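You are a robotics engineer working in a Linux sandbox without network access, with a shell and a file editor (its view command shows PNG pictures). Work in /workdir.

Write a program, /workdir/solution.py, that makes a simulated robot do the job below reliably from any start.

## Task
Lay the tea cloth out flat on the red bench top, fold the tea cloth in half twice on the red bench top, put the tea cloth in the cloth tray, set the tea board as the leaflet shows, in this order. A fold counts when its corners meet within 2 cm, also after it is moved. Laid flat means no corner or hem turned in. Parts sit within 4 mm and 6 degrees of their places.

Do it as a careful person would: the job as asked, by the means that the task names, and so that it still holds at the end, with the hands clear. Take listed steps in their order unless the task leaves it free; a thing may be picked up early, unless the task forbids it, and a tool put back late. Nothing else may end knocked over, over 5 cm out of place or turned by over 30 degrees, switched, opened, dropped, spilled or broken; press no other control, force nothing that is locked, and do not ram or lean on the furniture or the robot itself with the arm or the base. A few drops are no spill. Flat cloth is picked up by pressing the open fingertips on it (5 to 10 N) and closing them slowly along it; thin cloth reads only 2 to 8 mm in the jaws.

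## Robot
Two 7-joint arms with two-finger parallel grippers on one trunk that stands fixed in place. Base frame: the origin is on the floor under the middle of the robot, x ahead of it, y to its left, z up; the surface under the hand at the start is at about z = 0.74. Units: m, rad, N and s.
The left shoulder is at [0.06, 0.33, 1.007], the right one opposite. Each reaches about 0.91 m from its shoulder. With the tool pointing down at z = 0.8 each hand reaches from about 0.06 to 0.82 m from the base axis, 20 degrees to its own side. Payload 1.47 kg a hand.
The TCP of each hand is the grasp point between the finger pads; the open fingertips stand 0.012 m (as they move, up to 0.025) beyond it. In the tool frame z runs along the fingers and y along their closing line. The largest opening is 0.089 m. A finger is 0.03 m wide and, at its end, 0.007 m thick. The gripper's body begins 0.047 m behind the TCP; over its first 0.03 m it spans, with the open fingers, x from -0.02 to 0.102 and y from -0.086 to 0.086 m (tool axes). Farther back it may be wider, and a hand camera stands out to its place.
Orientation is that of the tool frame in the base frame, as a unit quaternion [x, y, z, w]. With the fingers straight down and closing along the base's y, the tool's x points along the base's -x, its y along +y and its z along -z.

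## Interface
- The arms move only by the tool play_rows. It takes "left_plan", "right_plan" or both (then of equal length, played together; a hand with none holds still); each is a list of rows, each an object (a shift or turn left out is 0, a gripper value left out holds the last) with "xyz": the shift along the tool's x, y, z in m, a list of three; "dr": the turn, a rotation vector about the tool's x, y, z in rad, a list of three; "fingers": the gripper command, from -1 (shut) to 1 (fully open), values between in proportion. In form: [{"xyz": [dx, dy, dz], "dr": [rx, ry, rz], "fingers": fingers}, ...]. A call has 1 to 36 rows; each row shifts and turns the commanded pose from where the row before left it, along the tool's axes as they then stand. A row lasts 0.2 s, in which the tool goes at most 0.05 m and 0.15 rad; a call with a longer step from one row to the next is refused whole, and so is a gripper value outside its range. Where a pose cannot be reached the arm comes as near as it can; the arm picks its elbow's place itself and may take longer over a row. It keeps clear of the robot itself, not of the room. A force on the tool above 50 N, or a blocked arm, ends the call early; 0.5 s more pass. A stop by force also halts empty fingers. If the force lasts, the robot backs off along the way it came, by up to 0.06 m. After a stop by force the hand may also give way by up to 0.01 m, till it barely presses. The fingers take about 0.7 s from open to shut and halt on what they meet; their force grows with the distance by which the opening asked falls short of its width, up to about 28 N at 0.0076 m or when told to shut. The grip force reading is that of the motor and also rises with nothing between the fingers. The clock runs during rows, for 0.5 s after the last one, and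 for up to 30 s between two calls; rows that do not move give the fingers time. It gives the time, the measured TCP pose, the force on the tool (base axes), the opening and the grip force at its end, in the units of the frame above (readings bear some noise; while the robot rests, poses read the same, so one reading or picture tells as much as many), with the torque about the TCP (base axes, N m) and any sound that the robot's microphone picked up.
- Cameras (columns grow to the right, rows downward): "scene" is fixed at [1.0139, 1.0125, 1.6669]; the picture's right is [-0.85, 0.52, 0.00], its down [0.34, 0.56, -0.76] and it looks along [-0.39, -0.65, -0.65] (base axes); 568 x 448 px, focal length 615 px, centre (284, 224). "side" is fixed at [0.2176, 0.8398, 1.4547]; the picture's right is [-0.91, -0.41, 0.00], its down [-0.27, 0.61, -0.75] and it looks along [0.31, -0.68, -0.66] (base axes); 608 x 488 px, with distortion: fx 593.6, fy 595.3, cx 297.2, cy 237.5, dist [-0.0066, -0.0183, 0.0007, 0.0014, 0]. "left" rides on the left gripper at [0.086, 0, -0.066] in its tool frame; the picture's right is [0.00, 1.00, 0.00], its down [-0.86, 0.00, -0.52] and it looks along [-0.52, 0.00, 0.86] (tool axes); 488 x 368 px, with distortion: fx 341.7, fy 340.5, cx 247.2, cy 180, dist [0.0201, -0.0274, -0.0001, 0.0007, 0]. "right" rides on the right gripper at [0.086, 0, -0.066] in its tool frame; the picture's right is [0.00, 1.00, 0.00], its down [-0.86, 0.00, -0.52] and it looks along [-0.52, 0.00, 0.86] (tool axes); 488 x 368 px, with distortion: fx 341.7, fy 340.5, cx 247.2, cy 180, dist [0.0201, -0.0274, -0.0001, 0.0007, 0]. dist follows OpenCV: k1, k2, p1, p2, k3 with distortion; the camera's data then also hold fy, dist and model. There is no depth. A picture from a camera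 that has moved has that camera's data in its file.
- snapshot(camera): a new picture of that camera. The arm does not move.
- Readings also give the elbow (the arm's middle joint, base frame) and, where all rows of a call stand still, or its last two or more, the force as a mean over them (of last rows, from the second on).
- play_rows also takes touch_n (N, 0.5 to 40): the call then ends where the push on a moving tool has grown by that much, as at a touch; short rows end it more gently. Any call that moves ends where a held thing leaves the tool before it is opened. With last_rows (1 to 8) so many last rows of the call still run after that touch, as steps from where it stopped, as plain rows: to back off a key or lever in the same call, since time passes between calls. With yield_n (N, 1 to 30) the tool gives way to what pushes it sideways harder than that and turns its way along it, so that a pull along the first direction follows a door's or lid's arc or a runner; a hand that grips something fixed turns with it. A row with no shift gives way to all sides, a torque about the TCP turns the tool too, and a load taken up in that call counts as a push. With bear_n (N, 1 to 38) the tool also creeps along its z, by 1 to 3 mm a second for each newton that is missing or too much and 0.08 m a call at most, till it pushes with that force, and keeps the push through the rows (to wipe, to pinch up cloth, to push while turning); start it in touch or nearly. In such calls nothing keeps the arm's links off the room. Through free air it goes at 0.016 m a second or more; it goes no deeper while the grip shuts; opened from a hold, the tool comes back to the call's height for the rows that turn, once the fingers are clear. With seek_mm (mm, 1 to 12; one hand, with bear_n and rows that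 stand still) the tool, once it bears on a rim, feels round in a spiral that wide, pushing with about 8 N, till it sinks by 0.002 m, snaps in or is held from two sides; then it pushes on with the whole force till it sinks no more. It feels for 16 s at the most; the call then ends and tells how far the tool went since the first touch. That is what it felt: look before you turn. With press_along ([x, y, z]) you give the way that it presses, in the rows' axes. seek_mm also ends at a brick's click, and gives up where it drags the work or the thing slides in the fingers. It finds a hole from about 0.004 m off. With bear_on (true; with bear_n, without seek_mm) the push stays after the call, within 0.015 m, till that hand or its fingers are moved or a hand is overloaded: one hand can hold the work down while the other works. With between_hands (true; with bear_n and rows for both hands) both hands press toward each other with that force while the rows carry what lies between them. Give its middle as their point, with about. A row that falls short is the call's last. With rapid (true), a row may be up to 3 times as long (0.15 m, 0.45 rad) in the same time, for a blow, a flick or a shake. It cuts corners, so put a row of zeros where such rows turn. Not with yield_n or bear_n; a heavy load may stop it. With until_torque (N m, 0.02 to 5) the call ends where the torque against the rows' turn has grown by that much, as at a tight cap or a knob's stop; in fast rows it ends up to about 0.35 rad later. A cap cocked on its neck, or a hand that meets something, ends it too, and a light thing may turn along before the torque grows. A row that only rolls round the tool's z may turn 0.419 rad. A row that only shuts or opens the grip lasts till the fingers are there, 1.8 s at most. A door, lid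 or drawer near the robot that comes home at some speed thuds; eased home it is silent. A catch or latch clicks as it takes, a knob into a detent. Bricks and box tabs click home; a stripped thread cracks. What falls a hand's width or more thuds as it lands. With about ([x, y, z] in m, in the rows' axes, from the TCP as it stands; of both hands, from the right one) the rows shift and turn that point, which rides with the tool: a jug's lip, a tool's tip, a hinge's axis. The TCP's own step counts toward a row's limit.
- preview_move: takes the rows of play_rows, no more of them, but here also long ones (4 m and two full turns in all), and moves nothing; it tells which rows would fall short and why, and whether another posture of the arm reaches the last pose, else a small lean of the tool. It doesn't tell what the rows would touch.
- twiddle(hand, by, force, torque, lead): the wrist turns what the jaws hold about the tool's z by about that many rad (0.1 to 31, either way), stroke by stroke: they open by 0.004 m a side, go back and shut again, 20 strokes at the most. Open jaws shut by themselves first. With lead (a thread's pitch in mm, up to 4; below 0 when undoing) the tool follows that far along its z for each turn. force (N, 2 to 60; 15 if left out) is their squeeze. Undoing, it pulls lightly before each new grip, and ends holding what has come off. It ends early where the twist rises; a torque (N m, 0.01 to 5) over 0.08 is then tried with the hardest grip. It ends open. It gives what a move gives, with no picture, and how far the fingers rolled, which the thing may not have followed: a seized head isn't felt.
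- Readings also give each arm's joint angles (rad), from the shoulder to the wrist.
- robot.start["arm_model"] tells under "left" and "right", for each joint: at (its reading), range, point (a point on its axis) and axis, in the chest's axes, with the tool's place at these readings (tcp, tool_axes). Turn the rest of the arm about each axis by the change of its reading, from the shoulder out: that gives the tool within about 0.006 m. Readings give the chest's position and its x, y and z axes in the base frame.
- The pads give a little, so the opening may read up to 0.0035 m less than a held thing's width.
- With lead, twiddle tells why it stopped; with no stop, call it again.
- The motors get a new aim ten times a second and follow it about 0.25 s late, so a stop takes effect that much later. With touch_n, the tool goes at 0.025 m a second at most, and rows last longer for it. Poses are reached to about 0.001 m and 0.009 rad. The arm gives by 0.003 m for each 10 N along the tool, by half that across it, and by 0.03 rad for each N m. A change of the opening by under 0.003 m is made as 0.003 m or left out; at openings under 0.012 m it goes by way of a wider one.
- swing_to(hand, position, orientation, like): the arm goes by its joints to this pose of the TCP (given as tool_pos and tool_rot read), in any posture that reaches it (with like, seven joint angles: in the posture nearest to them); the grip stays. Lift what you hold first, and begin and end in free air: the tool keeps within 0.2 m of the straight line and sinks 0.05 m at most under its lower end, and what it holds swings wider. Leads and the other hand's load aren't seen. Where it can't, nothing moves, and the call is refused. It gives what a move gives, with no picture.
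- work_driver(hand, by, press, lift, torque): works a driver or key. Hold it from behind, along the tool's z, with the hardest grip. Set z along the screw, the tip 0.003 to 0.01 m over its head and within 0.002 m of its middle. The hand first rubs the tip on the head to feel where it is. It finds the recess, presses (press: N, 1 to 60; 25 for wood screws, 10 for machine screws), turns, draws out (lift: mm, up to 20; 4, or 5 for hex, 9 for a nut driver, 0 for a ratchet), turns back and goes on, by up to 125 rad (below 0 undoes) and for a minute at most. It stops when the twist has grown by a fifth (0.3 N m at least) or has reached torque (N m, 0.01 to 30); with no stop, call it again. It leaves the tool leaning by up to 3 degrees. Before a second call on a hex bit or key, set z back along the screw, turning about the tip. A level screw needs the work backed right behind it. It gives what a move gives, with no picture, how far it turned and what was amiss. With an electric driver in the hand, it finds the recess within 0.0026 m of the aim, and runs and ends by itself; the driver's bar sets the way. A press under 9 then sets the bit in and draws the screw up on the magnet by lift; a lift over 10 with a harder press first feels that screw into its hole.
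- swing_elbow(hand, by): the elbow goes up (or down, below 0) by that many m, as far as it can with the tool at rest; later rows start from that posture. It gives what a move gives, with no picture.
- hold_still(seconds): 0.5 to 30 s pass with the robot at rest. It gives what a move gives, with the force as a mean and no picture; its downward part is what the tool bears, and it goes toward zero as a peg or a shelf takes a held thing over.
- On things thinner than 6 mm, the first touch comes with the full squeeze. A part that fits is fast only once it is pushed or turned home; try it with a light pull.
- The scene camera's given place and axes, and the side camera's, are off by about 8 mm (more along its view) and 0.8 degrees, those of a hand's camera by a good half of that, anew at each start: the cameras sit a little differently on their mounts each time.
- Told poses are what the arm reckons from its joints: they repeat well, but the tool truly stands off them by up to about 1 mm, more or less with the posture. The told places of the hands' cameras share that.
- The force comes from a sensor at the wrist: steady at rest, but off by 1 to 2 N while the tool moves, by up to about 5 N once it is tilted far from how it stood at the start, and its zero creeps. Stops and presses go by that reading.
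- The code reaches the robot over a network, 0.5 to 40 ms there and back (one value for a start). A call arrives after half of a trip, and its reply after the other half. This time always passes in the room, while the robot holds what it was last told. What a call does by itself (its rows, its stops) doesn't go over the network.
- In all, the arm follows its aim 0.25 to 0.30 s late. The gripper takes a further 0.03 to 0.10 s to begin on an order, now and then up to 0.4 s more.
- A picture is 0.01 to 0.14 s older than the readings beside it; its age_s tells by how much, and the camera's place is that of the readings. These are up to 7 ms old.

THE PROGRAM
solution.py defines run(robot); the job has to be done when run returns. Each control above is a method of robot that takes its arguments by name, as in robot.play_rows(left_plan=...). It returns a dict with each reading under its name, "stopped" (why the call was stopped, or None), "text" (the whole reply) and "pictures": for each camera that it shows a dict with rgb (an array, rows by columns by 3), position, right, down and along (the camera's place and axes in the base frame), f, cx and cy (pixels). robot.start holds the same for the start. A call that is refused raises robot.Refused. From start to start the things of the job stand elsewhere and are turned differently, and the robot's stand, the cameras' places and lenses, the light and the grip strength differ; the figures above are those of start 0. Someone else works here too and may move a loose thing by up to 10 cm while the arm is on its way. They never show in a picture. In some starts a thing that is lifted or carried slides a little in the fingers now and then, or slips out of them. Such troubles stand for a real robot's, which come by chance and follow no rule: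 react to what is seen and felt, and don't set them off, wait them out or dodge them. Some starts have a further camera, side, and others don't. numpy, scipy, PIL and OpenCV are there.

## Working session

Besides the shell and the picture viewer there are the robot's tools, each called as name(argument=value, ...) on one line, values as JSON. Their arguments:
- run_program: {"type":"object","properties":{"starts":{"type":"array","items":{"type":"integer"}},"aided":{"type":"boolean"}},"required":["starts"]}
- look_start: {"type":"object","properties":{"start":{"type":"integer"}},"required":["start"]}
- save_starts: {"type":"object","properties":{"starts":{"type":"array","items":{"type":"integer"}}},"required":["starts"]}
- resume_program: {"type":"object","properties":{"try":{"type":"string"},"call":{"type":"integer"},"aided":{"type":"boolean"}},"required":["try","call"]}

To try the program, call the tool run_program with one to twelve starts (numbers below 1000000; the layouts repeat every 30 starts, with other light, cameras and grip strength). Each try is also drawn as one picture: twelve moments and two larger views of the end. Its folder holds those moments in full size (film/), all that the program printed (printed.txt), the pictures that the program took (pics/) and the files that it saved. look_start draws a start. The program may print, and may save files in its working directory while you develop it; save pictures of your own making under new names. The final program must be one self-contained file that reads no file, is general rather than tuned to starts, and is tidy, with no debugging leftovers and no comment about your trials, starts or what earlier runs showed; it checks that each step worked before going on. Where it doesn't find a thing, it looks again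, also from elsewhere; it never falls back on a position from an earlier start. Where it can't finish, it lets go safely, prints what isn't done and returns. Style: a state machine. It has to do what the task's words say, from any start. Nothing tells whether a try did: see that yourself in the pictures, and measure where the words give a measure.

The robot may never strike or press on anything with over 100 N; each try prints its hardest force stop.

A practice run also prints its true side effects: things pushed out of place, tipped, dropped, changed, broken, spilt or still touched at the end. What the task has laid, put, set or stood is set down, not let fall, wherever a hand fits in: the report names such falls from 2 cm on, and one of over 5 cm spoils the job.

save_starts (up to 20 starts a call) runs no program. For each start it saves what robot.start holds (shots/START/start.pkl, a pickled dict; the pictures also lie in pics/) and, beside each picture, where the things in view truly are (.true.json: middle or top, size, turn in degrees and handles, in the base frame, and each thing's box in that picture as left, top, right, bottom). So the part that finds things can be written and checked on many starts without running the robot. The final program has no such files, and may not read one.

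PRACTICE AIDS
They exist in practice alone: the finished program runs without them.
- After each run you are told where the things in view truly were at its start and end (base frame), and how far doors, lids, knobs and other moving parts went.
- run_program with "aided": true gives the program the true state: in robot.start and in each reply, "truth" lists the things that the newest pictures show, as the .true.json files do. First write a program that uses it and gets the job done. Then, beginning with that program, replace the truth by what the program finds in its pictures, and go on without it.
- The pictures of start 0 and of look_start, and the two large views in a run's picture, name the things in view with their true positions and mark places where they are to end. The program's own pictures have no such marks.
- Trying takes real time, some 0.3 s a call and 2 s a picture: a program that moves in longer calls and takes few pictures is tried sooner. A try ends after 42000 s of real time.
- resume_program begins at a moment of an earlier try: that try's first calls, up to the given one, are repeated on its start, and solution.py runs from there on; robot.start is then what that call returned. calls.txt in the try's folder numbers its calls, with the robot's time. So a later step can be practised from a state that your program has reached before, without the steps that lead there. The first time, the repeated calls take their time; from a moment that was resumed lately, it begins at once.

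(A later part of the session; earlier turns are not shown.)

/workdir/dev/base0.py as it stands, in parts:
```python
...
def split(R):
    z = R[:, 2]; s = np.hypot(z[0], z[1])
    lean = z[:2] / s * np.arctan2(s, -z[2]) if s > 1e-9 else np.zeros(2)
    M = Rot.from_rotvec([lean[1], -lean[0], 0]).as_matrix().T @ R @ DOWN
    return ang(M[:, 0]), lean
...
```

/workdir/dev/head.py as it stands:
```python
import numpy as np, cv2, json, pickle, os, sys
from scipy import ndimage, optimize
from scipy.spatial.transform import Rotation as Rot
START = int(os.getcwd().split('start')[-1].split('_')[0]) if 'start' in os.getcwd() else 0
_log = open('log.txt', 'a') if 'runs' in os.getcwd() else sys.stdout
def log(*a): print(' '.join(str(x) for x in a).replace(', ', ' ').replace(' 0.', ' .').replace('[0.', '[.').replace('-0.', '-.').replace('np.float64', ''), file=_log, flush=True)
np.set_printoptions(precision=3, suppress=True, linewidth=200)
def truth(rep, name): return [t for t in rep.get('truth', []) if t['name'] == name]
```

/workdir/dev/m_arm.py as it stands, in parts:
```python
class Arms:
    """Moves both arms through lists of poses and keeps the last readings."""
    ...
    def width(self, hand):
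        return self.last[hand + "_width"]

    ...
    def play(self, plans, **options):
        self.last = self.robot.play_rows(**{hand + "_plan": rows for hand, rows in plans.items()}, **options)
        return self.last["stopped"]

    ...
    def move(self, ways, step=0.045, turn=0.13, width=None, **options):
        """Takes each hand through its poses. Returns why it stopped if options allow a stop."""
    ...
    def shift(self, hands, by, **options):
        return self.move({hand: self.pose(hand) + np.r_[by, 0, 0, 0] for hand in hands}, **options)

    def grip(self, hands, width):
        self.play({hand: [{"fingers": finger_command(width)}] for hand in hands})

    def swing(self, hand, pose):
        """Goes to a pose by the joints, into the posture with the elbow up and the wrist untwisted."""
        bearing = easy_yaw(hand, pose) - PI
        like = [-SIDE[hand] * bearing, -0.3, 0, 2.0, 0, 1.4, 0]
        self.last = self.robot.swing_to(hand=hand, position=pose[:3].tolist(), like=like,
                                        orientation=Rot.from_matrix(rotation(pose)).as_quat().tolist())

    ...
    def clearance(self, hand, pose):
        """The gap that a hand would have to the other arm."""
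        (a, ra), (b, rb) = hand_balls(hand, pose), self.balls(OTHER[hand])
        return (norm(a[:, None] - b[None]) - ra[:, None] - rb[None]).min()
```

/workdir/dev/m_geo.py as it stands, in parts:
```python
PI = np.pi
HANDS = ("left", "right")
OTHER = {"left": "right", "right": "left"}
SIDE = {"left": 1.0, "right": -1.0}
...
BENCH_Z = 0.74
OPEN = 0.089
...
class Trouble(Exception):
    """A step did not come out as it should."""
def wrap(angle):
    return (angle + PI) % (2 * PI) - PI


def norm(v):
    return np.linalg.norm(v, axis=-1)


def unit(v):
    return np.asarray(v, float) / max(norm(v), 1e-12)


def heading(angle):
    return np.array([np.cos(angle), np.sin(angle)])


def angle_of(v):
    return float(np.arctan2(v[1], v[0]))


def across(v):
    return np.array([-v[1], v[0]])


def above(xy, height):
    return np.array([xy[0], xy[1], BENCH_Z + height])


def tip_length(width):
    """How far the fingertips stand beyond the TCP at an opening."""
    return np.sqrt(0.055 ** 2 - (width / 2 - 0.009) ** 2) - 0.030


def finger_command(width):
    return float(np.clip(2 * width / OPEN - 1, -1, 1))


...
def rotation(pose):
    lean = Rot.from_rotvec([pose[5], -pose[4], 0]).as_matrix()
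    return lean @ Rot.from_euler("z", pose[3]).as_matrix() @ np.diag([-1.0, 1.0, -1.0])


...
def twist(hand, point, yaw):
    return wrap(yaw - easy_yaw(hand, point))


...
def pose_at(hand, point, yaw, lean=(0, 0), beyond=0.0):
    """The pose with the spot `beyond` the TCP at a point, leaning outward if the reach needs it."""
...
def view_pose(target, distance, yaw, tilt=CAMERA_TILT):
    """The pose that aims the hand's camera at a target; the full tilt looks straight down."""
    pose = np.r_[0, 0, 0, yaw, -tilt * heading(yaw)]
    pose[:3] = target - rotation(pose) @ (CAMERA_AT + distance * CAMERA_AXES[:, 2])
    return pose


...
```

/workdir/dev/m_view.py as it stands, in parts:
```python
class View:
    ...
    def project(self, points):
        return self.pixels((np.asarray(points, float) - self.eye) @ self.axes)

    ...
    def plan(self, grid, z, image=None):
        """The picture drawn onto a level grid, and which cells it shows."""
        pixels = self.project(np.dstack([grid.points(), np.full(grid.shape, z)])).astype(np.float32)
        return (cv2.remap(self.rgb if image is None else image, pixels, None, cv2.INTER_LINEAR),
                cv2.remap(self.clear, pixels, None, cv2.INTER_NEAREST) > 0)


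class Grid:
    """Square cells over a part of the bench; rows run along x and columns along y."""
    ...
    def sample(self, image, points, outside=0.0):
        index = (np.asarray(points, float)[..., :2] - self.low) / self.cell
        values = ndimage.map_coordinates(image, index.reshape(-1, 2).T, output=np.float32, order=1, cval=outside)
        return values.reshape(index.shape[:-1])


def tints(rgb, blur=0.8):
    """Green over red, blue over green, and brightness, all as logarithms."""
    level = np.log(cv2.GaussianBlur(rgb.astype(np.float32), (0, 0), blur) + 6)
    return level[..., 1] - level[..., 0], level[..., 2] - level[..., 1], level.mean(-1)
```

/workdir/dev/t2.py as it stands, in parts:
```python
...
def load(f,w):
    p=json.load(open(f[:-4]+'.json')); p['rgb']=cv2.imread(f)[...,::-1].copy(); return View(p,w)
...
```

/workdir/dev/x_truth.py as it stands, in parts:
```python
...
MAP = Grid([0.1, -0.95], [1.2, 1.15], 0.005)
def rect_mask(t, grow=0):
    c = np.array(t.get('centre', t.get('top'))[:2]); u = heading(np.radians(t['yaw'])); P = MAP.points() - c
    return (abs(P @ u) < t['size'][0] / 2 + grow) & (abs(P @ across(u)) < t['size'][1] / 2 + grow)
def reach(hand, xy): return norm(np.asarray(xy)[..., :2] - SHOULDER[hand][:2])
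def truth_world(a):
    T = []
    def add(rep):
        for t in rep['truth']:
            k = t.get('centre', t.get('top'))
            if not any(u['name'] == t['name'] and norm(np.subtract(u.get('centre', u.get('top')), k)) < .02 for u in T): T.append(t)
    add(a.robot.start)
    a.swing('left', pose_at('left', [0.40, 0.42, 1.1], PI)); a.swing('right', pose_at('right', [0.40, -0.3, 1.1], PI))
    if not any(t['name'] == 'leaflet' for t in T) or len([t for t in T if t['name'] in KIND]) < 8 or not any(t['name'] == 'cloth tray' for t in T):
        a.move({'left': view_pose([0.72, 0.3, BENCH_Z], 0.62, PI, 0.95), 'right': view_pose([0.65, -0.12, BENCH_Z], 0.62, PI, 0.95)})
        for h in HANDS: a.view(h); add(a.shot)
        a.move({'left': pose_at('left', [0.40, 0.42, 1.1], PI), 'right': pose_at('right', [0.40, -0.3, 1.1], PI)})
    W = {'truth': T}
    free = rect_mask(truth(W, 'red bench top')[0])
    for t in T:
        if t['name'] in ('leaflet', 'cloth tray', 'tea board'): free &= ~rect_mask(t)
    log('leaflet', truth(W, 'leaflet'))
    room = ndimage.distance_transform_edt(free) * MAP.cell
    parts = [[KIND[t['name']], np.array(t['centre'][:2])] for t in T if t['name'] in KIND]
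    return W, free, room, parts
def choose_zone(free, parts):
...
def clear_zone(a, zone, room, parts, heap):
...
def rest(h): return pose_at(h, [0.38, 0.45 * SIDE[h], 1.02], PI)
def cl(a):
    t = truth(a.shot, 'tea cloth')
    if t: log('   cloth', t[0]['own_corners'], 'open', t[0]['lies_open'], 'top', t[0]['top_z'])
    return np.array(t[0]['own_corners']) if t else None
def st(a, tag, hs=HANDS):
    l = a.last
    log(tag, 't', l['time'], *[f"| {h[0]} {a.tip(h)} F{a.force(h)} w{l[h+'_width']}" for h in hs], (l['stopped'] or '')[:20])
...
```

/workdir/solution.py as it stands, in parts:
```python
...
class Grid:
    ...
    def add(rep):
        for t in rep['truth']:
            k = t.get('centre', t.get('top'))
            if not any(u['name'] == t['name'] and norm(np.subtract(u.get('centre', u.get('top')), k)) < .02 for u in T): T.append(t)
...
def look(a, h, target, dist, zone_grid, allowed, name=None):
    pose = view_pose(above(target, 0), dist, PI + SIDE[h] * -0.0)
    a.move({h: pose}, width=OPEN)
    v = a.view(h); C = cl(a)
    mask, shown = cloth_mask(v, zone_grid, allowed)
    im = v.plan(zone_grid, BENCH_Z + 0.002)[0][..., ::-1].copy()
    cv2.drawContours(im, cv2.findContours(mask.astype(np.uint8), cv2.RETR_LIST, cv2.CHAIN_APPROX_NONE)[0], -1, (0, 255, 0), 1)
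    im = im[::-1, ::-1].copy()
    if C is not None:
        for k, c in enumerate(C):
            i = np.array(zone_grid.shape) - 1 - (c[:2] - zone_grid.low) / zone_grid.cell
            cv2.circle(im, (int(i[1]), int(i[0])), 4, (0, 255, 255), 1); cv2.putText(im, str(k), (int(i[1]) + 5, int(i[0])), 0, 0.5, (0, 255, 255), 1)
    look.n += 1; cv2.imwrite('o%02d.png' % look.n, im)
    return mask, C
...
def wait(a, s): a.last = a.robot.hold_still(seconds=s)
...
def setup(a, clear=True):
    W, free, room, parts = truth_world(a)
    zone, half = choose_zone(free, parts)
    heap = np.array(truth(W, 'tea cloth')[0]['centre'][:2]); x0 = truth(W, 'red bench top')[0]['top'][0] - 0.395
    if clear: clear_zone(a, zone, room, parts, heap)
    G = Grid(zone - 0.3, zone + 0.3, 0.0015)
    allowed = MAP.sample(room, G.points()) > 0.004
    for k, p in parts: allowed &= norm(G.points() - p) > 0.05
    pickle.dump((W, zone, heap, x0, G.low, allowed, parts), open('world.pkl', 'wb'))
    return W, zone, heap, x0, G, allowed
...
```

View /workdir/view/a.png

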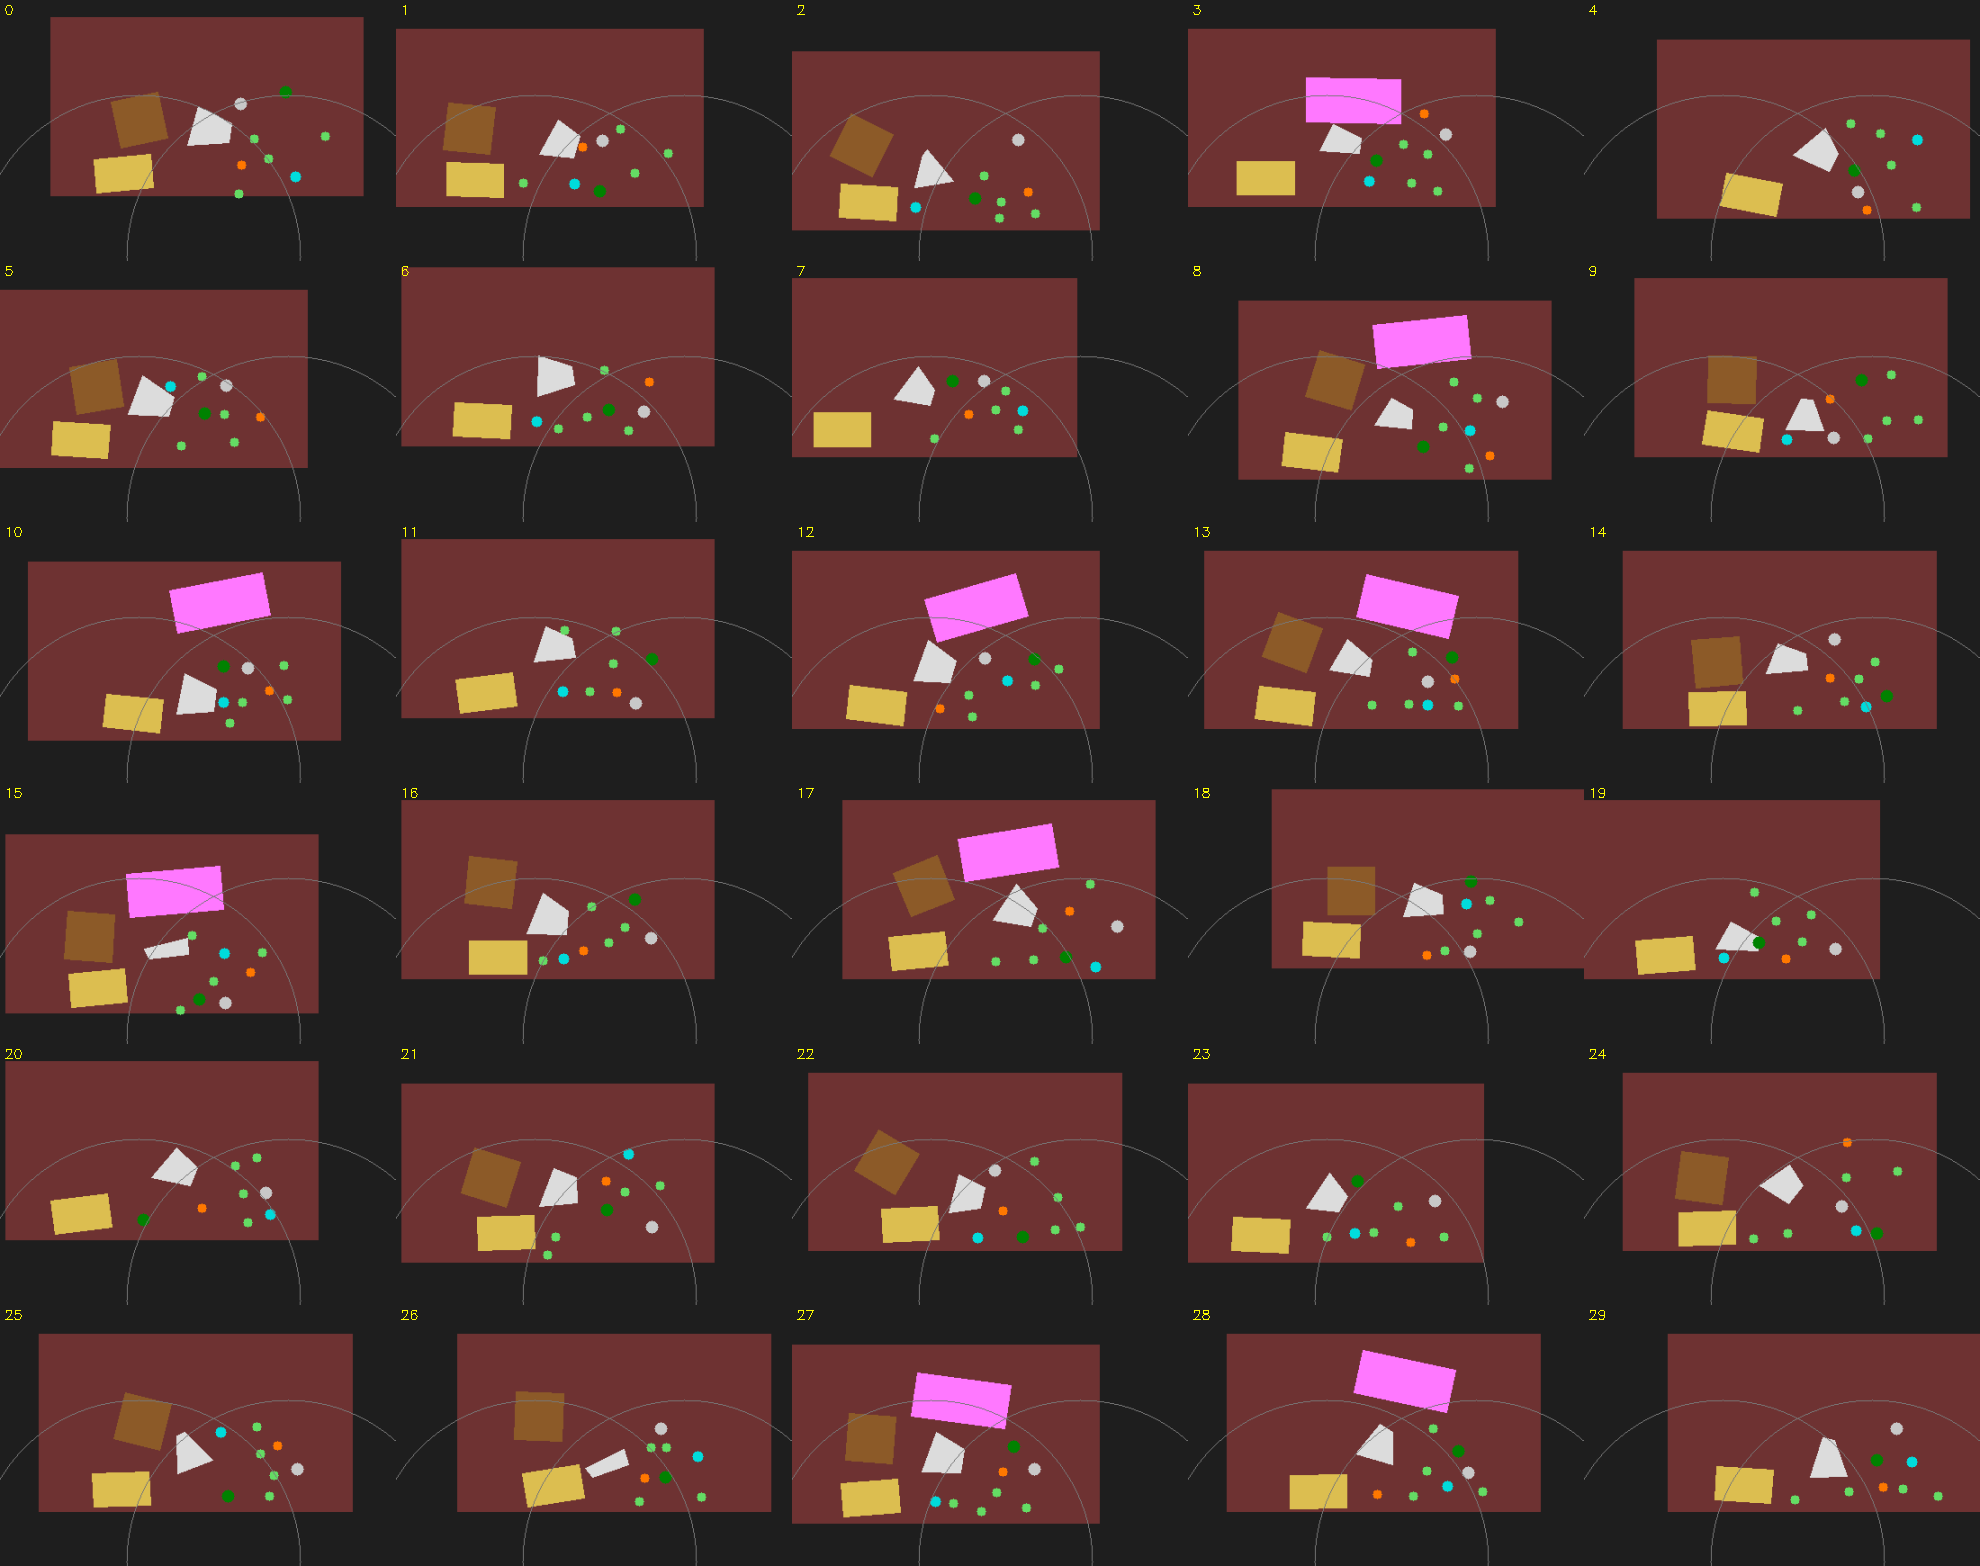

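```bash
cd /workdir
cat > dev/m_cloth.py <<'E'
CLOTH_SIDE = 0.295
SHUT_TIP = tip_length(0.003)
PLEAT = 0.055
HEM_INSET = 0.014


def tips_at(hand, xy, height, yaw, lean=(0, 0)):
    """The pose with the shut fingertips at a height over a place of the bench."""
    return pose_at(hand, above(xy, height), yaw, lean, beyond=SHUT_TIP)


def outline_of(mask, grid):
    """The edge of a region, anticlockwise, as points 2 mm apart."""
    found = cv2.findContours(mask.astype(np.uint8), cv2.RETR_EXTERNAL, cv2.CHAIN_APPROX_NONE)[0]
    edge = max(found, key=len)[:, 0, ::-1].astype(float)
    edge = grid.low + grid.cell * ndimage.gaussian_filter1d(edge, 1.5, axis=0, mode="wrap")
    edge = np.vstack([edge, edge[:1]])
    run = np.r_[0, np.cumsum(norm(np.diff(edge, axis=0)))]
    even = np.arange(0, run[-1], 0.002)
    edge = np.c_[np.interp(even, run, edge[:, 0]), np.interp(even, run, edge[:, 1])]
    return edge if cv2.contourArea(edge.astype(np.float32), True) > 0 else edge[::-1]


def fit_line(points):
    way = np.linalg.svd(points - points.mean(0), full_matrices=False)[2][0]
    return points.mean(0), way * np.sign(way @ (points[-1] - points[0]) + 1e-12)


def crossing(first, second):
    (p, e), (q, f) = first, second
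    return p + e * np.linalg.solve(np.c_[e, -f], q - p)[0]


Hem = namedtuple("Hem", "way length")
Corner = namedtuple("Corner", "at hems skew")


def corners_of(edge):
    """The corners of an outline, with the straight edges that leave them."""
    ahead, behind = np.roll(edge, -9, 0) - edge, np.roll(edge, 9, 0) - edge
    bend = np.arctan2(ahead[:, 0] * behind[:, 1] - ahead[:, 1] * behind[:, 0], (ahead * behind).sum(1)) % (2 * PI)
    corners = []
    for i in np.flatnonzero((bend == ndimage.minimum_filter1d(bend, 15, mode="wrap")) & (bend < 2.3)):
        lines, hems = [], []
        for way in (1, -1):
            points = edge[(i + way * np.arange(160)) % len(edge)]
            count = 10
            while count < 159:
                sag = (points[3:count + 1] - points[3]) @ across(unit(points[count + 1] - points[3]))
                if abs(sag).max() > 0.003 + 0.00005 * count:
                    break
                count += 1
            lines.append(fit_line(points[3:min(count, 36)]))
            hems.append(Hem(lines[-1][1], count * 0.002))
        angle = np.arccos(np.clip(hems[0].way @ hems[1].way, -1, 1))
        if 0.5 < angle < 2.3:
            tip = crossing(*lines)
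            corners.append(Corner(tip if norm(tip - edge[i]) < 0.008 else edge[i], hems, abs(angle - PI / 2)))
    return corners


def quad_of(edge):
    """The four corners that the straight sides of a roughly rectangular outline make."""
    box = cv2.boxPoints(cv2.minAreaRect((edge * 1000).astype(np.float32))) / 1000
    lines = []
    for p, q in zip(box, np.roll(box, -1, 0)):
        along, off = (edge - p) @ unit(q - p) / norm(q - p), abs((edge - p) @ across(unit(q - p)))
        points = edge[(along > 0.1) & (along < 0.9) & (off < 0.03)]
        lines.append(fit_line(points if len(points) >= 10 else np.array([p, q])))
    return np.array([crossing(lines[i - 1], lines[i]) for i in range(4)])


def bench_tints(view):
    """The picture's tints as they differ from those of the bench."""
    green, blue, light = tints(view.rgb)
    seen = view.clear > 0
    bench = seen & (green < np.percentile(green[seen], 10) + 0.15)
    return np.dstack([layer - np.median(layer[bench]) for layer in (green, blue, light)])


def largest(mask):
    labels, count = ndimage.label(mask)
    return labels == 1 + np.argmax(np.bincount(labels.ravel())[1:]) if count else mask


class Sight:
    """The cloth as it lies on the bench."""

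    def __init__(self, view, grid, allowed):
        image, shown = view.plan(grid, BENCH_Z + 0.002, bench_tints(view))
        mask = shown & allowed & (image[..., 0] > 0.3) & (image[..., 1] > -0.17) & (image[..., 2] > -0.9)
        mask = ndimage.binary_opening(ndimage.binary_closing(mask, iterations=2))
        self.mask = largest(ndimage.binary_fill_holes(mask))
        self.area = self.mask.sum() * grid.cell ** 2
        if self.area < 0.004:
            raise Trouble("the cloth is not in view")
        self.edge = outline_of(self.mask, grid)
        self.centre = grid.points()[self.mask].mean(0)
        room = ndimage.distance_transform_edt(shown) * grid.cell
        self.corners = [c for c in corners_of(self.edge) if grid.sample(room, c.at) > 0.008]
        self.quad = quad_of(self.edge)
        self.sides = norm(self.quad - np.roll(self.quad, 1, 0))


def lay_track(length, drag):
    """How far a hand still has to go, and its height, as it lays down what hangs from it."""
    arc = [(1.0, 1.0, 1.0), (0.66, 0.79, 0.5), (0.24, 0.39, 0.3), (0.06, 0.16, 0.2)]
    return ([(length + drag + 0.025, length + 0.025)]
            + [(length * far + drag * share, length * high) for far, high, share in arc] + [(0, 0.01)])


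class Cloth:
    """Takes the cloth up, spreads it and folds it."""

    def __init__(self, arms, bench):
        self.arms, self.bench = arms, bench
        self.zone = bench.zone
        self.grid = Grid(self.zone - 0.3, self.zone + 0.3, 0.0015)
        self.inward = {}

    def look(self, hand, offset=(-0.03, 0), distance=0.5):
        self.arms.move({hand: view_pose(above(self.zone + offset, 0), distance, PI)}, width=OPEN)
        view = self.arms.view(hand)
        sight = Sight(view, self.grid, self.bench.open_cells(self.grid))
        dbg(show_sight, self, view, sight)
        return sight

    def retire(self, hands):
        self.arms.move({hand: [self.arms.pose(hand) + [0, 0, 0.08, 0, 0, 0], rest(hand)] for hand in hands})

    def holds(self, hand):
        return self.arms.width(hand) > 0.0006

    def pinch(self, grips, width, lead=1.0):
        """Gathers a pleat. Each hand's grip is the place of its outer finger, the way to its inner
        finger and its yaw; with a lead of 1 the inner finger stays put, with 0 both move alike."""
        arms = self.arms
        ways = {}
        for hand, (place, inward, yaw) in grips.items():
            middle = place + inward * (width / 2 + 0.0035)
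            ways[hand] = [pose_at(hand, above(middle, z), yaw, beyond=tip_length(width)) for z in (0.12, 0.035)]
        arms.move(ways, width=width)
        for hand in grips:
            arms.shift([hand], [0, 0, BENCH_Z - 0.008 - arms.tip(hand)[2]], step=0.005, touch_n=3)
        self.inward.update({hand: rotation(arms.pose(hand)).T @ np.r_[grips[hand][1], 0] for hand in grips})
        self.slide_jaws(grips, np.r_[np.arange(width, 0.0125, -0.006), 0], lead, 9)
        arms.shift(grips, [0, 0, 0.025], step=0.0125)
        dbg(st, arms, "held", grips)
        return all(self.holds(hand) for hand in grips)

    def slide_jaws(self, hands, widths, lead, force):
        plans = {hand: [{}, {}] + [{"fingers": finger_command(new), "xyz": (self.inward[hand] * lead * (old - new) / 2).tolist()}
                                   for old, new in zip(widths, widths[1:])] + [{}] for hand in hands}
        self.arms.play(plans, bear_n=force)

    def unpinch(self, hands):
        """Presses the pleats on the bench and draws them out again."""
        arms = self.arms
        arms.move({hand: arms.pose(hand) + [0, 0, BENCH_Z + 0.002 - arms.tip(hand)[2], 0, 0, 0] for hand in hands}, step=0.01)
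        self.slide_jaws(hands, np.r_[0.003, np.arange(0.012, PLEAT + 0.008, 0.006)], 1.0, 6)
        arms.shift(hands, [0, 0, 0.04], step=0.02)

    def take_ridge(self, hand, place):
        """Takes the top of the heap."""
        arms = self.arms
        arms.move({hand: [tips_at(hand, place, z, PI) for z in (0.13, 0.075)]}, width=0.04)
        arms.move({hand: tips_at(hand, place, 0.02, PI)}, step=0.005, touch_n=2)
        arms.grip([hand], 0)
        return self.holds(hand)

    def hanging_tip(self, holder):
        """Turns the hanging cloth before the other hand's camera and carves out its lowest point."""
        arms, viewer = self.arms, OTHER[holder]
        bearing = -SIDE[viewer] * (PI / 2 - 0.2)
        views = []
        for turn in (-0.9, 0.9, 0):
            arms.move({holder: tips_at(holder, self.zone, 0.43, bearing + PI + turn),
                       viewer: view_pose(above(self.zone, 0.14), 0.42, bearing, -0.35)}, width=None)
            arms.wait(1.0)
            views.append((arms.view(viewer), arms.pose(holder)))
        cells = np.moveaxis(np.mgrid[-0.12:0.12:0.004, -0.12:0.12:0.004, 0.005:0.3:0.004], 0, -1) + above(self.zone, 0)
        last = views[-1][1]
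        held = (cells - last[:3]) @ rotation(last)
        solid = np.ones(cells.shape[:3], bool)
        for view, pose in views:
            image = bench_tints(view)
            behind = ((image[..., 0] < 0.2) | (image[..., 1] < -0.2)) & (view.clear > 0)
            behind = cv2.erode(behind.astype(np.uint8), np.ones((3, 3), np.uint8))
            pixels = view.project(pose[:3] + held @ rotation(pose).T)
            solid &= ndimage.map_coordinates(behind, pixels.reshape(-1, 2).T[::-1], order=0, mode="nearest").reshape(solid.shape) == 0
        points = cells[largest(ndimage.binary_opening(solid))]
        if len(points) < 200:
            raise Trouble("no cloth hangs from the hand")
        lowest = points[np.argmin(points[:, 2])]
        near = points[norm(points - lowest) < 0.03]
        tip = np.r_[near[:, :2].mean(0), lowest[2]]
        tip = dbg(check_tip, self, views, tip)
        return tip, heading(bearing)

    def take_tip(self, holder, tip, way):
        """The free hand takes the lowest tip from the side, and the holder lets go."""
        arms, taker = self.arms, OTHER[holder]
        length = arms.tip(holder)[2] - tip[2]
        rise = np.array([0, 0, BENCH_Z + 0.13 - tip[2]])
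        aim, ahead = tip + rise + [0, 0, 0.012], np.r_[way, 0]

        def sideways(point):
            return pose_at(taker, point, angle_of(way), way * (PI / 2 - 0.3), beyond=0.008)

        arms.move({holder: arms.pose(holder) + np.r_[rise, 0, 0, 0], taker: sideways(aim - 0.15 * ahead)})
        arms.move({taker: sideways(aim - 0.06 * ahead)}, width=0.075)
        arms.move({taker: sideways(aim)}, step=0.02)
        arms.grip([taker], 0)
        dbg(st, arms, "air")
        if not self.holds(taker):
            arms.shift([taker], -0.15 * ahead, width=OPEN)
            return holder
        span = max(0.75 * length, 0.1)
        arms.move({hand: tips_at(hand, self.zone + [0, SIDE[hand] * span / 2], 0.4, -SIDE[hand] * PI / 2, [0, -SIDE[hand] * 0.45])
                   for hand in HANDS}, step=0.03)
        arms.grip([holder], OPEN)
        arms.shift([holder], [0, SIDE[holder] * 0.15, 0.03])
        return taker

    def lay_kite(self, holder, length):
        """Lays down what hangs from one hand, so that its lowest corner trails flat."""
        side = SIDE[holder]
        end = np.array([max(self.zone[0] - 0.2, self.bench.near + 0.01), self.zone[1] + side * 0.15])
        depth = min(self.bench.far - 0.04, self.zone[0] + 0.2) - end[0]
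        trail = heading(-side * max(np.arccos(min(depth / (length + 0.07), 1)), 0.5))
        poses = [tips_at(holder, end + trail * far, high, -side * PI / 2) for far, high in lay_track(length, 0.045)]
        self.arms.move({holder: poses[0], OTHER[holder]: rest(OTHER[holder])})
        self.arms.move({holder: poses[1:]}, step=0.03)
        return trail

    def grip_yaw(self, hand, place, way, turn):
        """The yaw for jaws that close along a way and are to be turned afterwards."""
        def cost(yaw):
            strain = max(abs(twist(hand, place, yaw)), abs(twist(hand, place, yaw) + turn), 2.2)
            return strain + max(heading(yaw + turn)[1] * SIDE[hand], 0) + 0.05 * np.cos(yaw + turn)
        return min((angle_of(way) + PI / 2, angle_of(way) - PI / 2), key=cost)

    def pinch_hem(self, hand, corner, hem, width, skip=0.0):
        """Pinches along a hem while the other hand holds the cloth."""
        way, other = corner.hems[hem].way, corner.hems[1 - hem].way
        place = corner.at + way * (0.008 + skip) + HEM_INSET * unit(other - way * (other @ way))
        turn = wrap(PI / 2 - angle_of(SIDE[hand] * (place + way * width - self.arms.tip(OTHER[hand])[:2])))
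        yaw = self.grip_yaw(hand, place, way, turn)
        dbg(log, "  gap", self.arms.clearance(hand, tips_at(hand, place + way * width / 2, 0, yaw)), twist(hand, place, yaw), turn)
        return self.pinch({hand: (place, way, yaw)}, width)

    def stretch(self, most):
        arms = self.arms
        apart = arms.tip("left") - arms.tip("right")
        arms.move({hand: arms.pose(hand) + np.r_[SIDE[hand] * unit(apart) * (most - norm(apart)) / 2, 0, 0, 0] for hand in HANDS},
                  step=0.005, touch_n=1.5)
        dbg(log, "stretch", norm(apart), norm(arms.tip("left") - arms.tip("right")))
        return norm(arms.tip("left") - arms.tip("right"))

    def lay_pair(self, trail, length, most, fixed=None, aside=0.0):
        """Lifts what both hands hold, squares it to the robot and lays it down, trailing to +x or -x."""
        arms = self.arms
        apart = (arms.tip("left") - arms.tip("right"))[:2]
        middle = (arms.tip("left") + arms.tip("right"))[:2] / 2
        turn = wrap(PI / 2 - angle_of(apart))
        yaws = {hand: arms.pose(hand)[3] for hand in HANDS}
        turns = {hand: 0 if hand == fixed else turn for hand in HANDS}

        def both(centre, high, span, done, lean):
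            line = heading(angle_of(apart) + done * turn)
            return {hand: tips_at(hand, centre + SIDE[hand] * line * span / 2, high, yaws[hand] + done * turns[hand],
                                  -SIDE[hand] * lean * line) for hand in HANDS}

        def follow(stages, step):
            arms.move({hand: [stage[hand] for stage in stages] for hand in HANDS}, step=step)

        end = np.array([self.zone[0] - trail * (CLOTH_SIDE / 2 - HEM_INSET), self.zone[1] + aside])
        room = self.bench.far - 0.03 - end[0] if trail > 0 else end[0] - 0.2
        track = lay_track(length, np.clip(room - length - 0.025, 0.01, 0.05))
        start, top = end + [trail * track[0][0], 0], track[0][1] + 0.02
        span = min(norm(apart) - 0.005, 0.29)
        lifted = middle + 0.6 * (self.zone - middle)
        follow([both(middle, 0.08, span, 0, 0.1), both(lifted, top, span, 0, 0.2)]
               + [both(lifted + done * (start - lifted), top, span, done, 0.2) for done in (0.25, 0.5, 0.75, 1)], 0.035)
        span = self.stretch(most) - 0.004
        follow([both(end + [trail * far, 0], high, span, 1, 0.2 * min(high / 0.1, 1)) for far, high in track[:-1]]
               + [both(end, 0.01, span, 1, 0)], 0.03)

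    def pinch_pair(self, first, second, body):
        """Pinches both ends of a hem. Returns the way in which the cloth will trail."""
        options = []
        for left, right in ((first, second), (second, first)):
            line = unit(left - right)
            turn = wrap(PI / 2 - angle_of(line))
            inset = HEM_INSET * across(line) * np.sign(across(line) @ body)
            grips = {}
            for hand, corner in (("left", left), ("right", right)):
                place = corner + inset - SIDE[hand] * 0.008 * line
                grips[hand] = (place, -SIDE[hand] * line, self.grip_yaw(hand, place, line, turn))
            strain = sum(max(reach(hand, grips[hand][0]) - 0.66, 0) for hand in HANDS)
            options.append((abs(turn) + 10 * strain, grips, -np.sign(across(line) @ body)))
        _, grips, trail = min(options, key=lambda option: option[0])
        dbg(log, "pair", grips, trail)
        return trail if self.pinch(grips, PLEAT) else 0

    def set_fold_down(self, ends, trail, length, lean=0.6):
        """Lays down the halves that hang from a fold and slips the fingers off it."""
        arms = self.arms
        track = lay_track(length, 0.03)
        ways = {hand: [tips_at(hand, end + trail * far, high + 0.004, arms.pose(hand)[3] if yaw is None else yaw,
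                               trail * lean * (1 - high / track[0][1])) for far, high in track] for hand, (end, yaw) in ends.items()}
        arms.move({hand: [tips_at(hand, arms.tip(hand), track[0][1] + 0.01, arms.pose(hand)[3]), way[0]] for hand, way in ways.items()}, step=0.03)
        dbg(scene, arms)
        arms.move({hand: way[1:] for hand, way in ways.items()}, step=0.02)
        arms.grip(ends, 0.016)
        arms.move({hand: arms.pose(hand) - np.r_[0.05 * rotation(arms.pose(hand))[:, 2], 0, 0, 0] for hand in ends}, step=0.015)
        self.retire(ends)

    def fold_first(self, sight):
        middles = (sight.quad + np.roll(sight.quad, 1, 0)) / 2
        ends = {hand: middles[np.argmax(SIDE[hand] * middles[:, 1])] for hand in HANDS}
        line = unit(ends["left"] - ends["right"])
        ends = {hand: ends[hand] - SIDE[hand] * 0.016 * line for hand in HANDS}
        way, span = -across(line), norm(ends["left"] - ends["right"])
        if not self.pinch({hand: (ends[hand] - way * 0.0335, way, angle_of(-SIDE[hand] * line)) for hand in HANDS}, 0.06, 0):
            return False
        self.set_fold_down({hand: (self.zone + [-0.06, SIDE[hand] * span / 2], -SIDE[hand] * PI / 2) for hand in HANDS},
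                           np.array([1.0, 0]), 0.125)
        return True

    def fold_second(self, sight, hand="left"):
        centre = sight.quad.mean(0)
        sides = sight.quad - np.roll(sight.quad, 1, 0)
        way = unit(sides[np.argmax(norm(sides))])
        way = way * np.sign(-SIDE[hand] * way[1])
        if not self.pinch({hand: (centre - way * 0.0335, way, self.grip_yaw(hand, centre, way, 0))}, 0.06, 0):
            return False
        self.set_fold_down({hand: (centre - way * 0.07, None)}, way, 0.13)
        return True
E
cat > dev/x_dbg.py <<'E'
def dbg(f, *args): return f(*args)
def save_o(im):
    save_o.n += 1; cv2.imwrite('o%02d.png' % save_o.n, im)
save_o.n = 0
def show_sight(self, v, s):
    G = self.grid; a = self.arms; C = cl(a)
    im = v.plan(G, BENCH_Z + 0.002)[0][::-1, ::-1, ::-1].copy()
    def px(p): return tuple(np.round(np.array(G.shape) - 1 - (p[:2] - G.low) / G.cell).astype(int)[::-1].tolist())
    for k in s.corners:
        for e, l in k.hems: cv2.line(im, px(k.at), px(k.at + e * l), (0, 255, 0) if k.skew < 0.22 else (255, 128, 0), 1)
    if C is not None:
        for k, q in enumerate(C): cv2.circle(im, px(q), 4, (0, 255, 255), 1); cv2.putText(im, str(k), px(q + 0.005), 0, 0.5, (0, 255, 255), 1)
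        t = truth(a.shot, 'tea cloth')[0]
        cv2.putText(im, 'open %.2f top %.3f A %.2f' % (t['lies_open'], t['top_z'], s.area / .295 ** 2), (5, 390), 0, 0.6, (0, 255, 255), 1)
    save_o(im); log('  o%d' % save_o.n, 'sides', s.sides, 'area %.3f' % (s.area / .295 ** 2))
def check_tip(self, views, tip):
    a = self.arms; C = cl(a)
    check_tip.n += 1
    pickle.dump((views, tip, C, self.zone), open('tip%d.pkl' % check_tip.n, 'wb'))
    if C is None: return tip
    c = C[np.argmin(C[:, 2])]; log('tip', tip, 'err', tip - c, 'heights', np.sort(C[:, 2]) - BENCH_Z)
    return tip if norm(tip - c) < 0.035 else c
check_tip.n = 0
class TruthBench:
    def __init__(self, a, clear=True):
        W, free, self.room, self.parts = truth_world(a)
        self.zone, half = choose_zone(free, self.parts)
        self.heap = np.array(truth(W, 'tea cloth')[0]['centre'][:2]); self.near = truth(W, 'red bench top')[0]['top'][0] - 0.395
        P = MAP.points(); L = truth(W, 'leaflet')
        m = rect_mask(L[0]) & (abs(P[..., 1] - self.zone[1]) < 0.2) if L else np.zeros(MAP.shape, bool)
        self.far = P[m][:, 0].min() if m.any() else 1.0
        self.W = W; log('near', self.near, 'far', self.far)
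        if clear: clear_zone(a, self.zone, self.room, self.parts, self.heap)
        pickle.dump(self.__dict__, open('world.pkl', 'wb'))
    def open_cells(self, G):
        ok = MAP.sample(self.room, G.points()) > 0.004
        for k, p in self.parts: ok &= norm(G.points() - p) > 0.05
        return ok
def old_bench(run):
    b = TruthBench.__new__(TruthBench); b.__dict__.update(pickle.load(open('/workdir/runs/%s/world.pkl' % run, 'rb')))
    pickle.dump(b.__dict__, open('world.pkl', 'wb')); return b
def run(robot):
    try: go(robot)
    except Exception:
        import traceback; log(traceback.format_exc()[-600:])
E
cat > dev/e11.py <<'E'
def best_pair(s):
    best = (-9, None, None)
    for i, p in enumerate(s.corners):
        for q in s.corners[:i]:
            d = norm(p.at - q.at); t = (q.at - p.at) / max(d, 1e-6)
            hp, hq = max(p.hems, key=lambda h: h.way @ t), max(q.hems, key=lambda h: -h.way @ t)
            if not 0.24 < d < 0.315 or min(hp.way @ t, -hq.way @ t) < 0.9: continue
            score = sum(min(h.length, 0.15) for k in (p, q) for h in k.hems) - 0.5 * (p.skew + q.skew) - 8 * max(0.288 - d, 0)
            if score > best[0]: best = (score, p, q)
    return best
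def go(robot):
    a = Arms(robot); b = TruthBench(a); c = Cloth(a, b)
    h = 'left'
    c.take_ridge(h, b.heap + 0.02 * heading(START * 1.3)); st(a, 'ridge', [h])
    a.move({h: tips_at(h, b.heap, 0.36, PI)})
    for k in range(6):
        tip, way = c.hanging_tip(h); L = a.tip(h)[2] - tip[2]; log('L', L)
        if L > 0.335: break
        h = c.take_tip(h, tip, way)
    g = OTHER[h]
    for k in range(3):
        u = c.lay_kite(h, L)
        s = c.look(g, (-0.03, -SIDE[h] * 0.03))
        K = max(s.corners, key=lambda k: k.at @ u); i = int(K.hems[1].length > K.hems[0].length); log('kite', K)
        if not c.pinch_hem(g, K, i, 0.07, np.clip(K.hems[i].length - 0.085, 0, 0.05)): return
        c.lay_pair(1, 0.255, 0.42, h)
        c.unpinch([g]); c.retire([g])
        s = c.look(g, (-0.03, -SIDE[h] * 0.03)); A = a.tip(h)[:2]
        K = max(s.corners, key=lambda k: k.at[0]); i = int(np.argmax([m.way @ unit(A - K.at) for m in K.hems])); log('D', K)
        if K.hems[1 - i].length >= 0.06 and K.hems[i].length >= 0.07 and K.skew < 0.3: break
        a.move({h: tips_at(h, c.zone, 0.43, -SIDE[h] * PI / 2), g: rest(g)})
    else: return
    if not c.pinch_hem(g, K, i, PLEAT): return
    c.lay_pair(-1, 0.29, 0.32, h, -SIDE[g] * 0.04)
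    a.grip([h], 0.05); c.retire([h]); c.unpinch([g]); c.retire([g])
    for k in range(4):
        s = c.look('left', distance=0.53); a.move({'left': rest('left')})
        t = truth(a.shot, 'tea cloth')[0]; C = np.array(t['own_corners'])
        if t['lies_open'] > 0.93 and norm(C - np.roll(C, 1, 0)).min() > 0.283: break
        if k == 3: return
        score, p, q = best_pair(s); log('best', score, p, q)
        if p is None: return
        trail = c.pinch_pair(p.at, q.at, s.centre - p.at)
        if not trail: return
        c.lay_pair(trail, 0.285, norm(a.tip('left') - a.tip('right')) + 0.03)
        c.unpinch(HANDS); c.retire(HANDS)
    log('FLAT at', a.last['time'])
    if not c.fold_first(s): return
    s = c.look('left', distance=0.45)
    if not c.fold_second(s): return
    s = c.look('left', distance=0.4)
E
sed -i 's/^from scipy import ndimage, optimize/from collections import namedtuple\nfrom scipy import ndimage, optimize/' dev/head.py
python3 - <<'E'
import re
p='/workdir/dev/m_arm.py'; s=open(p).read()
s=s.replace('''    def swing(self''','''    def wait(self, seconds):
        self.last = self.robot.hold_still(seconds=seconds)

    def swing(self''')
open(p,'w').write(s)
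E
cat > dev/mk.sh <<'E'
#!/bin/bash
cd /workdir/dev; cat head.py m_geo.py m_arm.py m_view.py x_truth.py m_cloth.py x_dbg.py "$@" > ../solution.py; python3 -m py_compile ../solution.py && rm -rf ../__pycache__
E
dev/mk.sh e11.py; python3 -c "import pyflakes" 2>&1 | tail -1
```

```text
ModuleNotFoundError: No module named 'pyflakes'
```

```bash
cd /workdir; python3 - <<'E'
p='/workdir/dev/m_cloth.py'; s=open(p).read()
s=s.replace("for turn in (-0.9, 0.9, 0):","for turn in -SIDE[holder] * np.array([1.5, 0.75, 0]):")
s=s.replace("viewer: view_pose(above(self.zone, 0.14), 0.42, bearing, -0.35)}, width=None)","viewer: view_pose(above(self.zone, 0.14), 0.42, bearing, -0.35)})")
s=s.replace("taker: sideways(aim - 0.15 * ahead)})","taker: sideways(aim - 0.15 * ahead + [0, 0, 0.04])})")
s=s.replace("arms.shift([taker], -0.15 * ahead, width=OPEN)","arms.shift([taker], -0.15 * ahead + [0, 0, 0.04], width=OPEN)")
s=s.replace("""(self.zone + [-0.06, SIDE[hand] * span / 2], -SIDE[hand] * PI / 2) for hand in HANDS},
                           np.array([1.0, 0]), 0.125)""","""(self.zone + [0.03, SIDE[hand] * span / 2], -SIDE[hand] * PI / 2) for hand in HANDS},
                           np.array([-1.0, 0]), 0.125)""")
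open(p,'w').write(s)
E
dev/mk.sh e11.py; cat > dev/names.py <<'E'
import ast,sys,builtins
src=open('/workdir/solution.py').read(); t=ast.parse(src)
defs=set(dir(builtins))
for n in ast.walk(t):
    if isinstance(n,(ast.FunctionDef,ast.ClassDef)): defs.add(n.name)
    if isinstance(n,ast.Name) and isinstance(n.ctx,ast.Store): defs.add(n.id)
    if isinstance(n,ast.arg): defs.add(n.arg)
    if isinstance(n,(ast.Import,ast.ImportFrom)): defs|={(a.asname or a.name).split('.')[0] for a in n.names}
    if isinstance(n,ast.ExceptHandler) and n.name: defs.add(n.name)
u={(n.id) for n in ast.walk(t) if isinstance(n,ast.Name) and n.id not in defs}
if u: print('undefined',u)
E
echo 'python3 /workdir/dev/names.py' >> dev/mk.sh; dev/mk.sh e11.py
```

```text
(no output)
```

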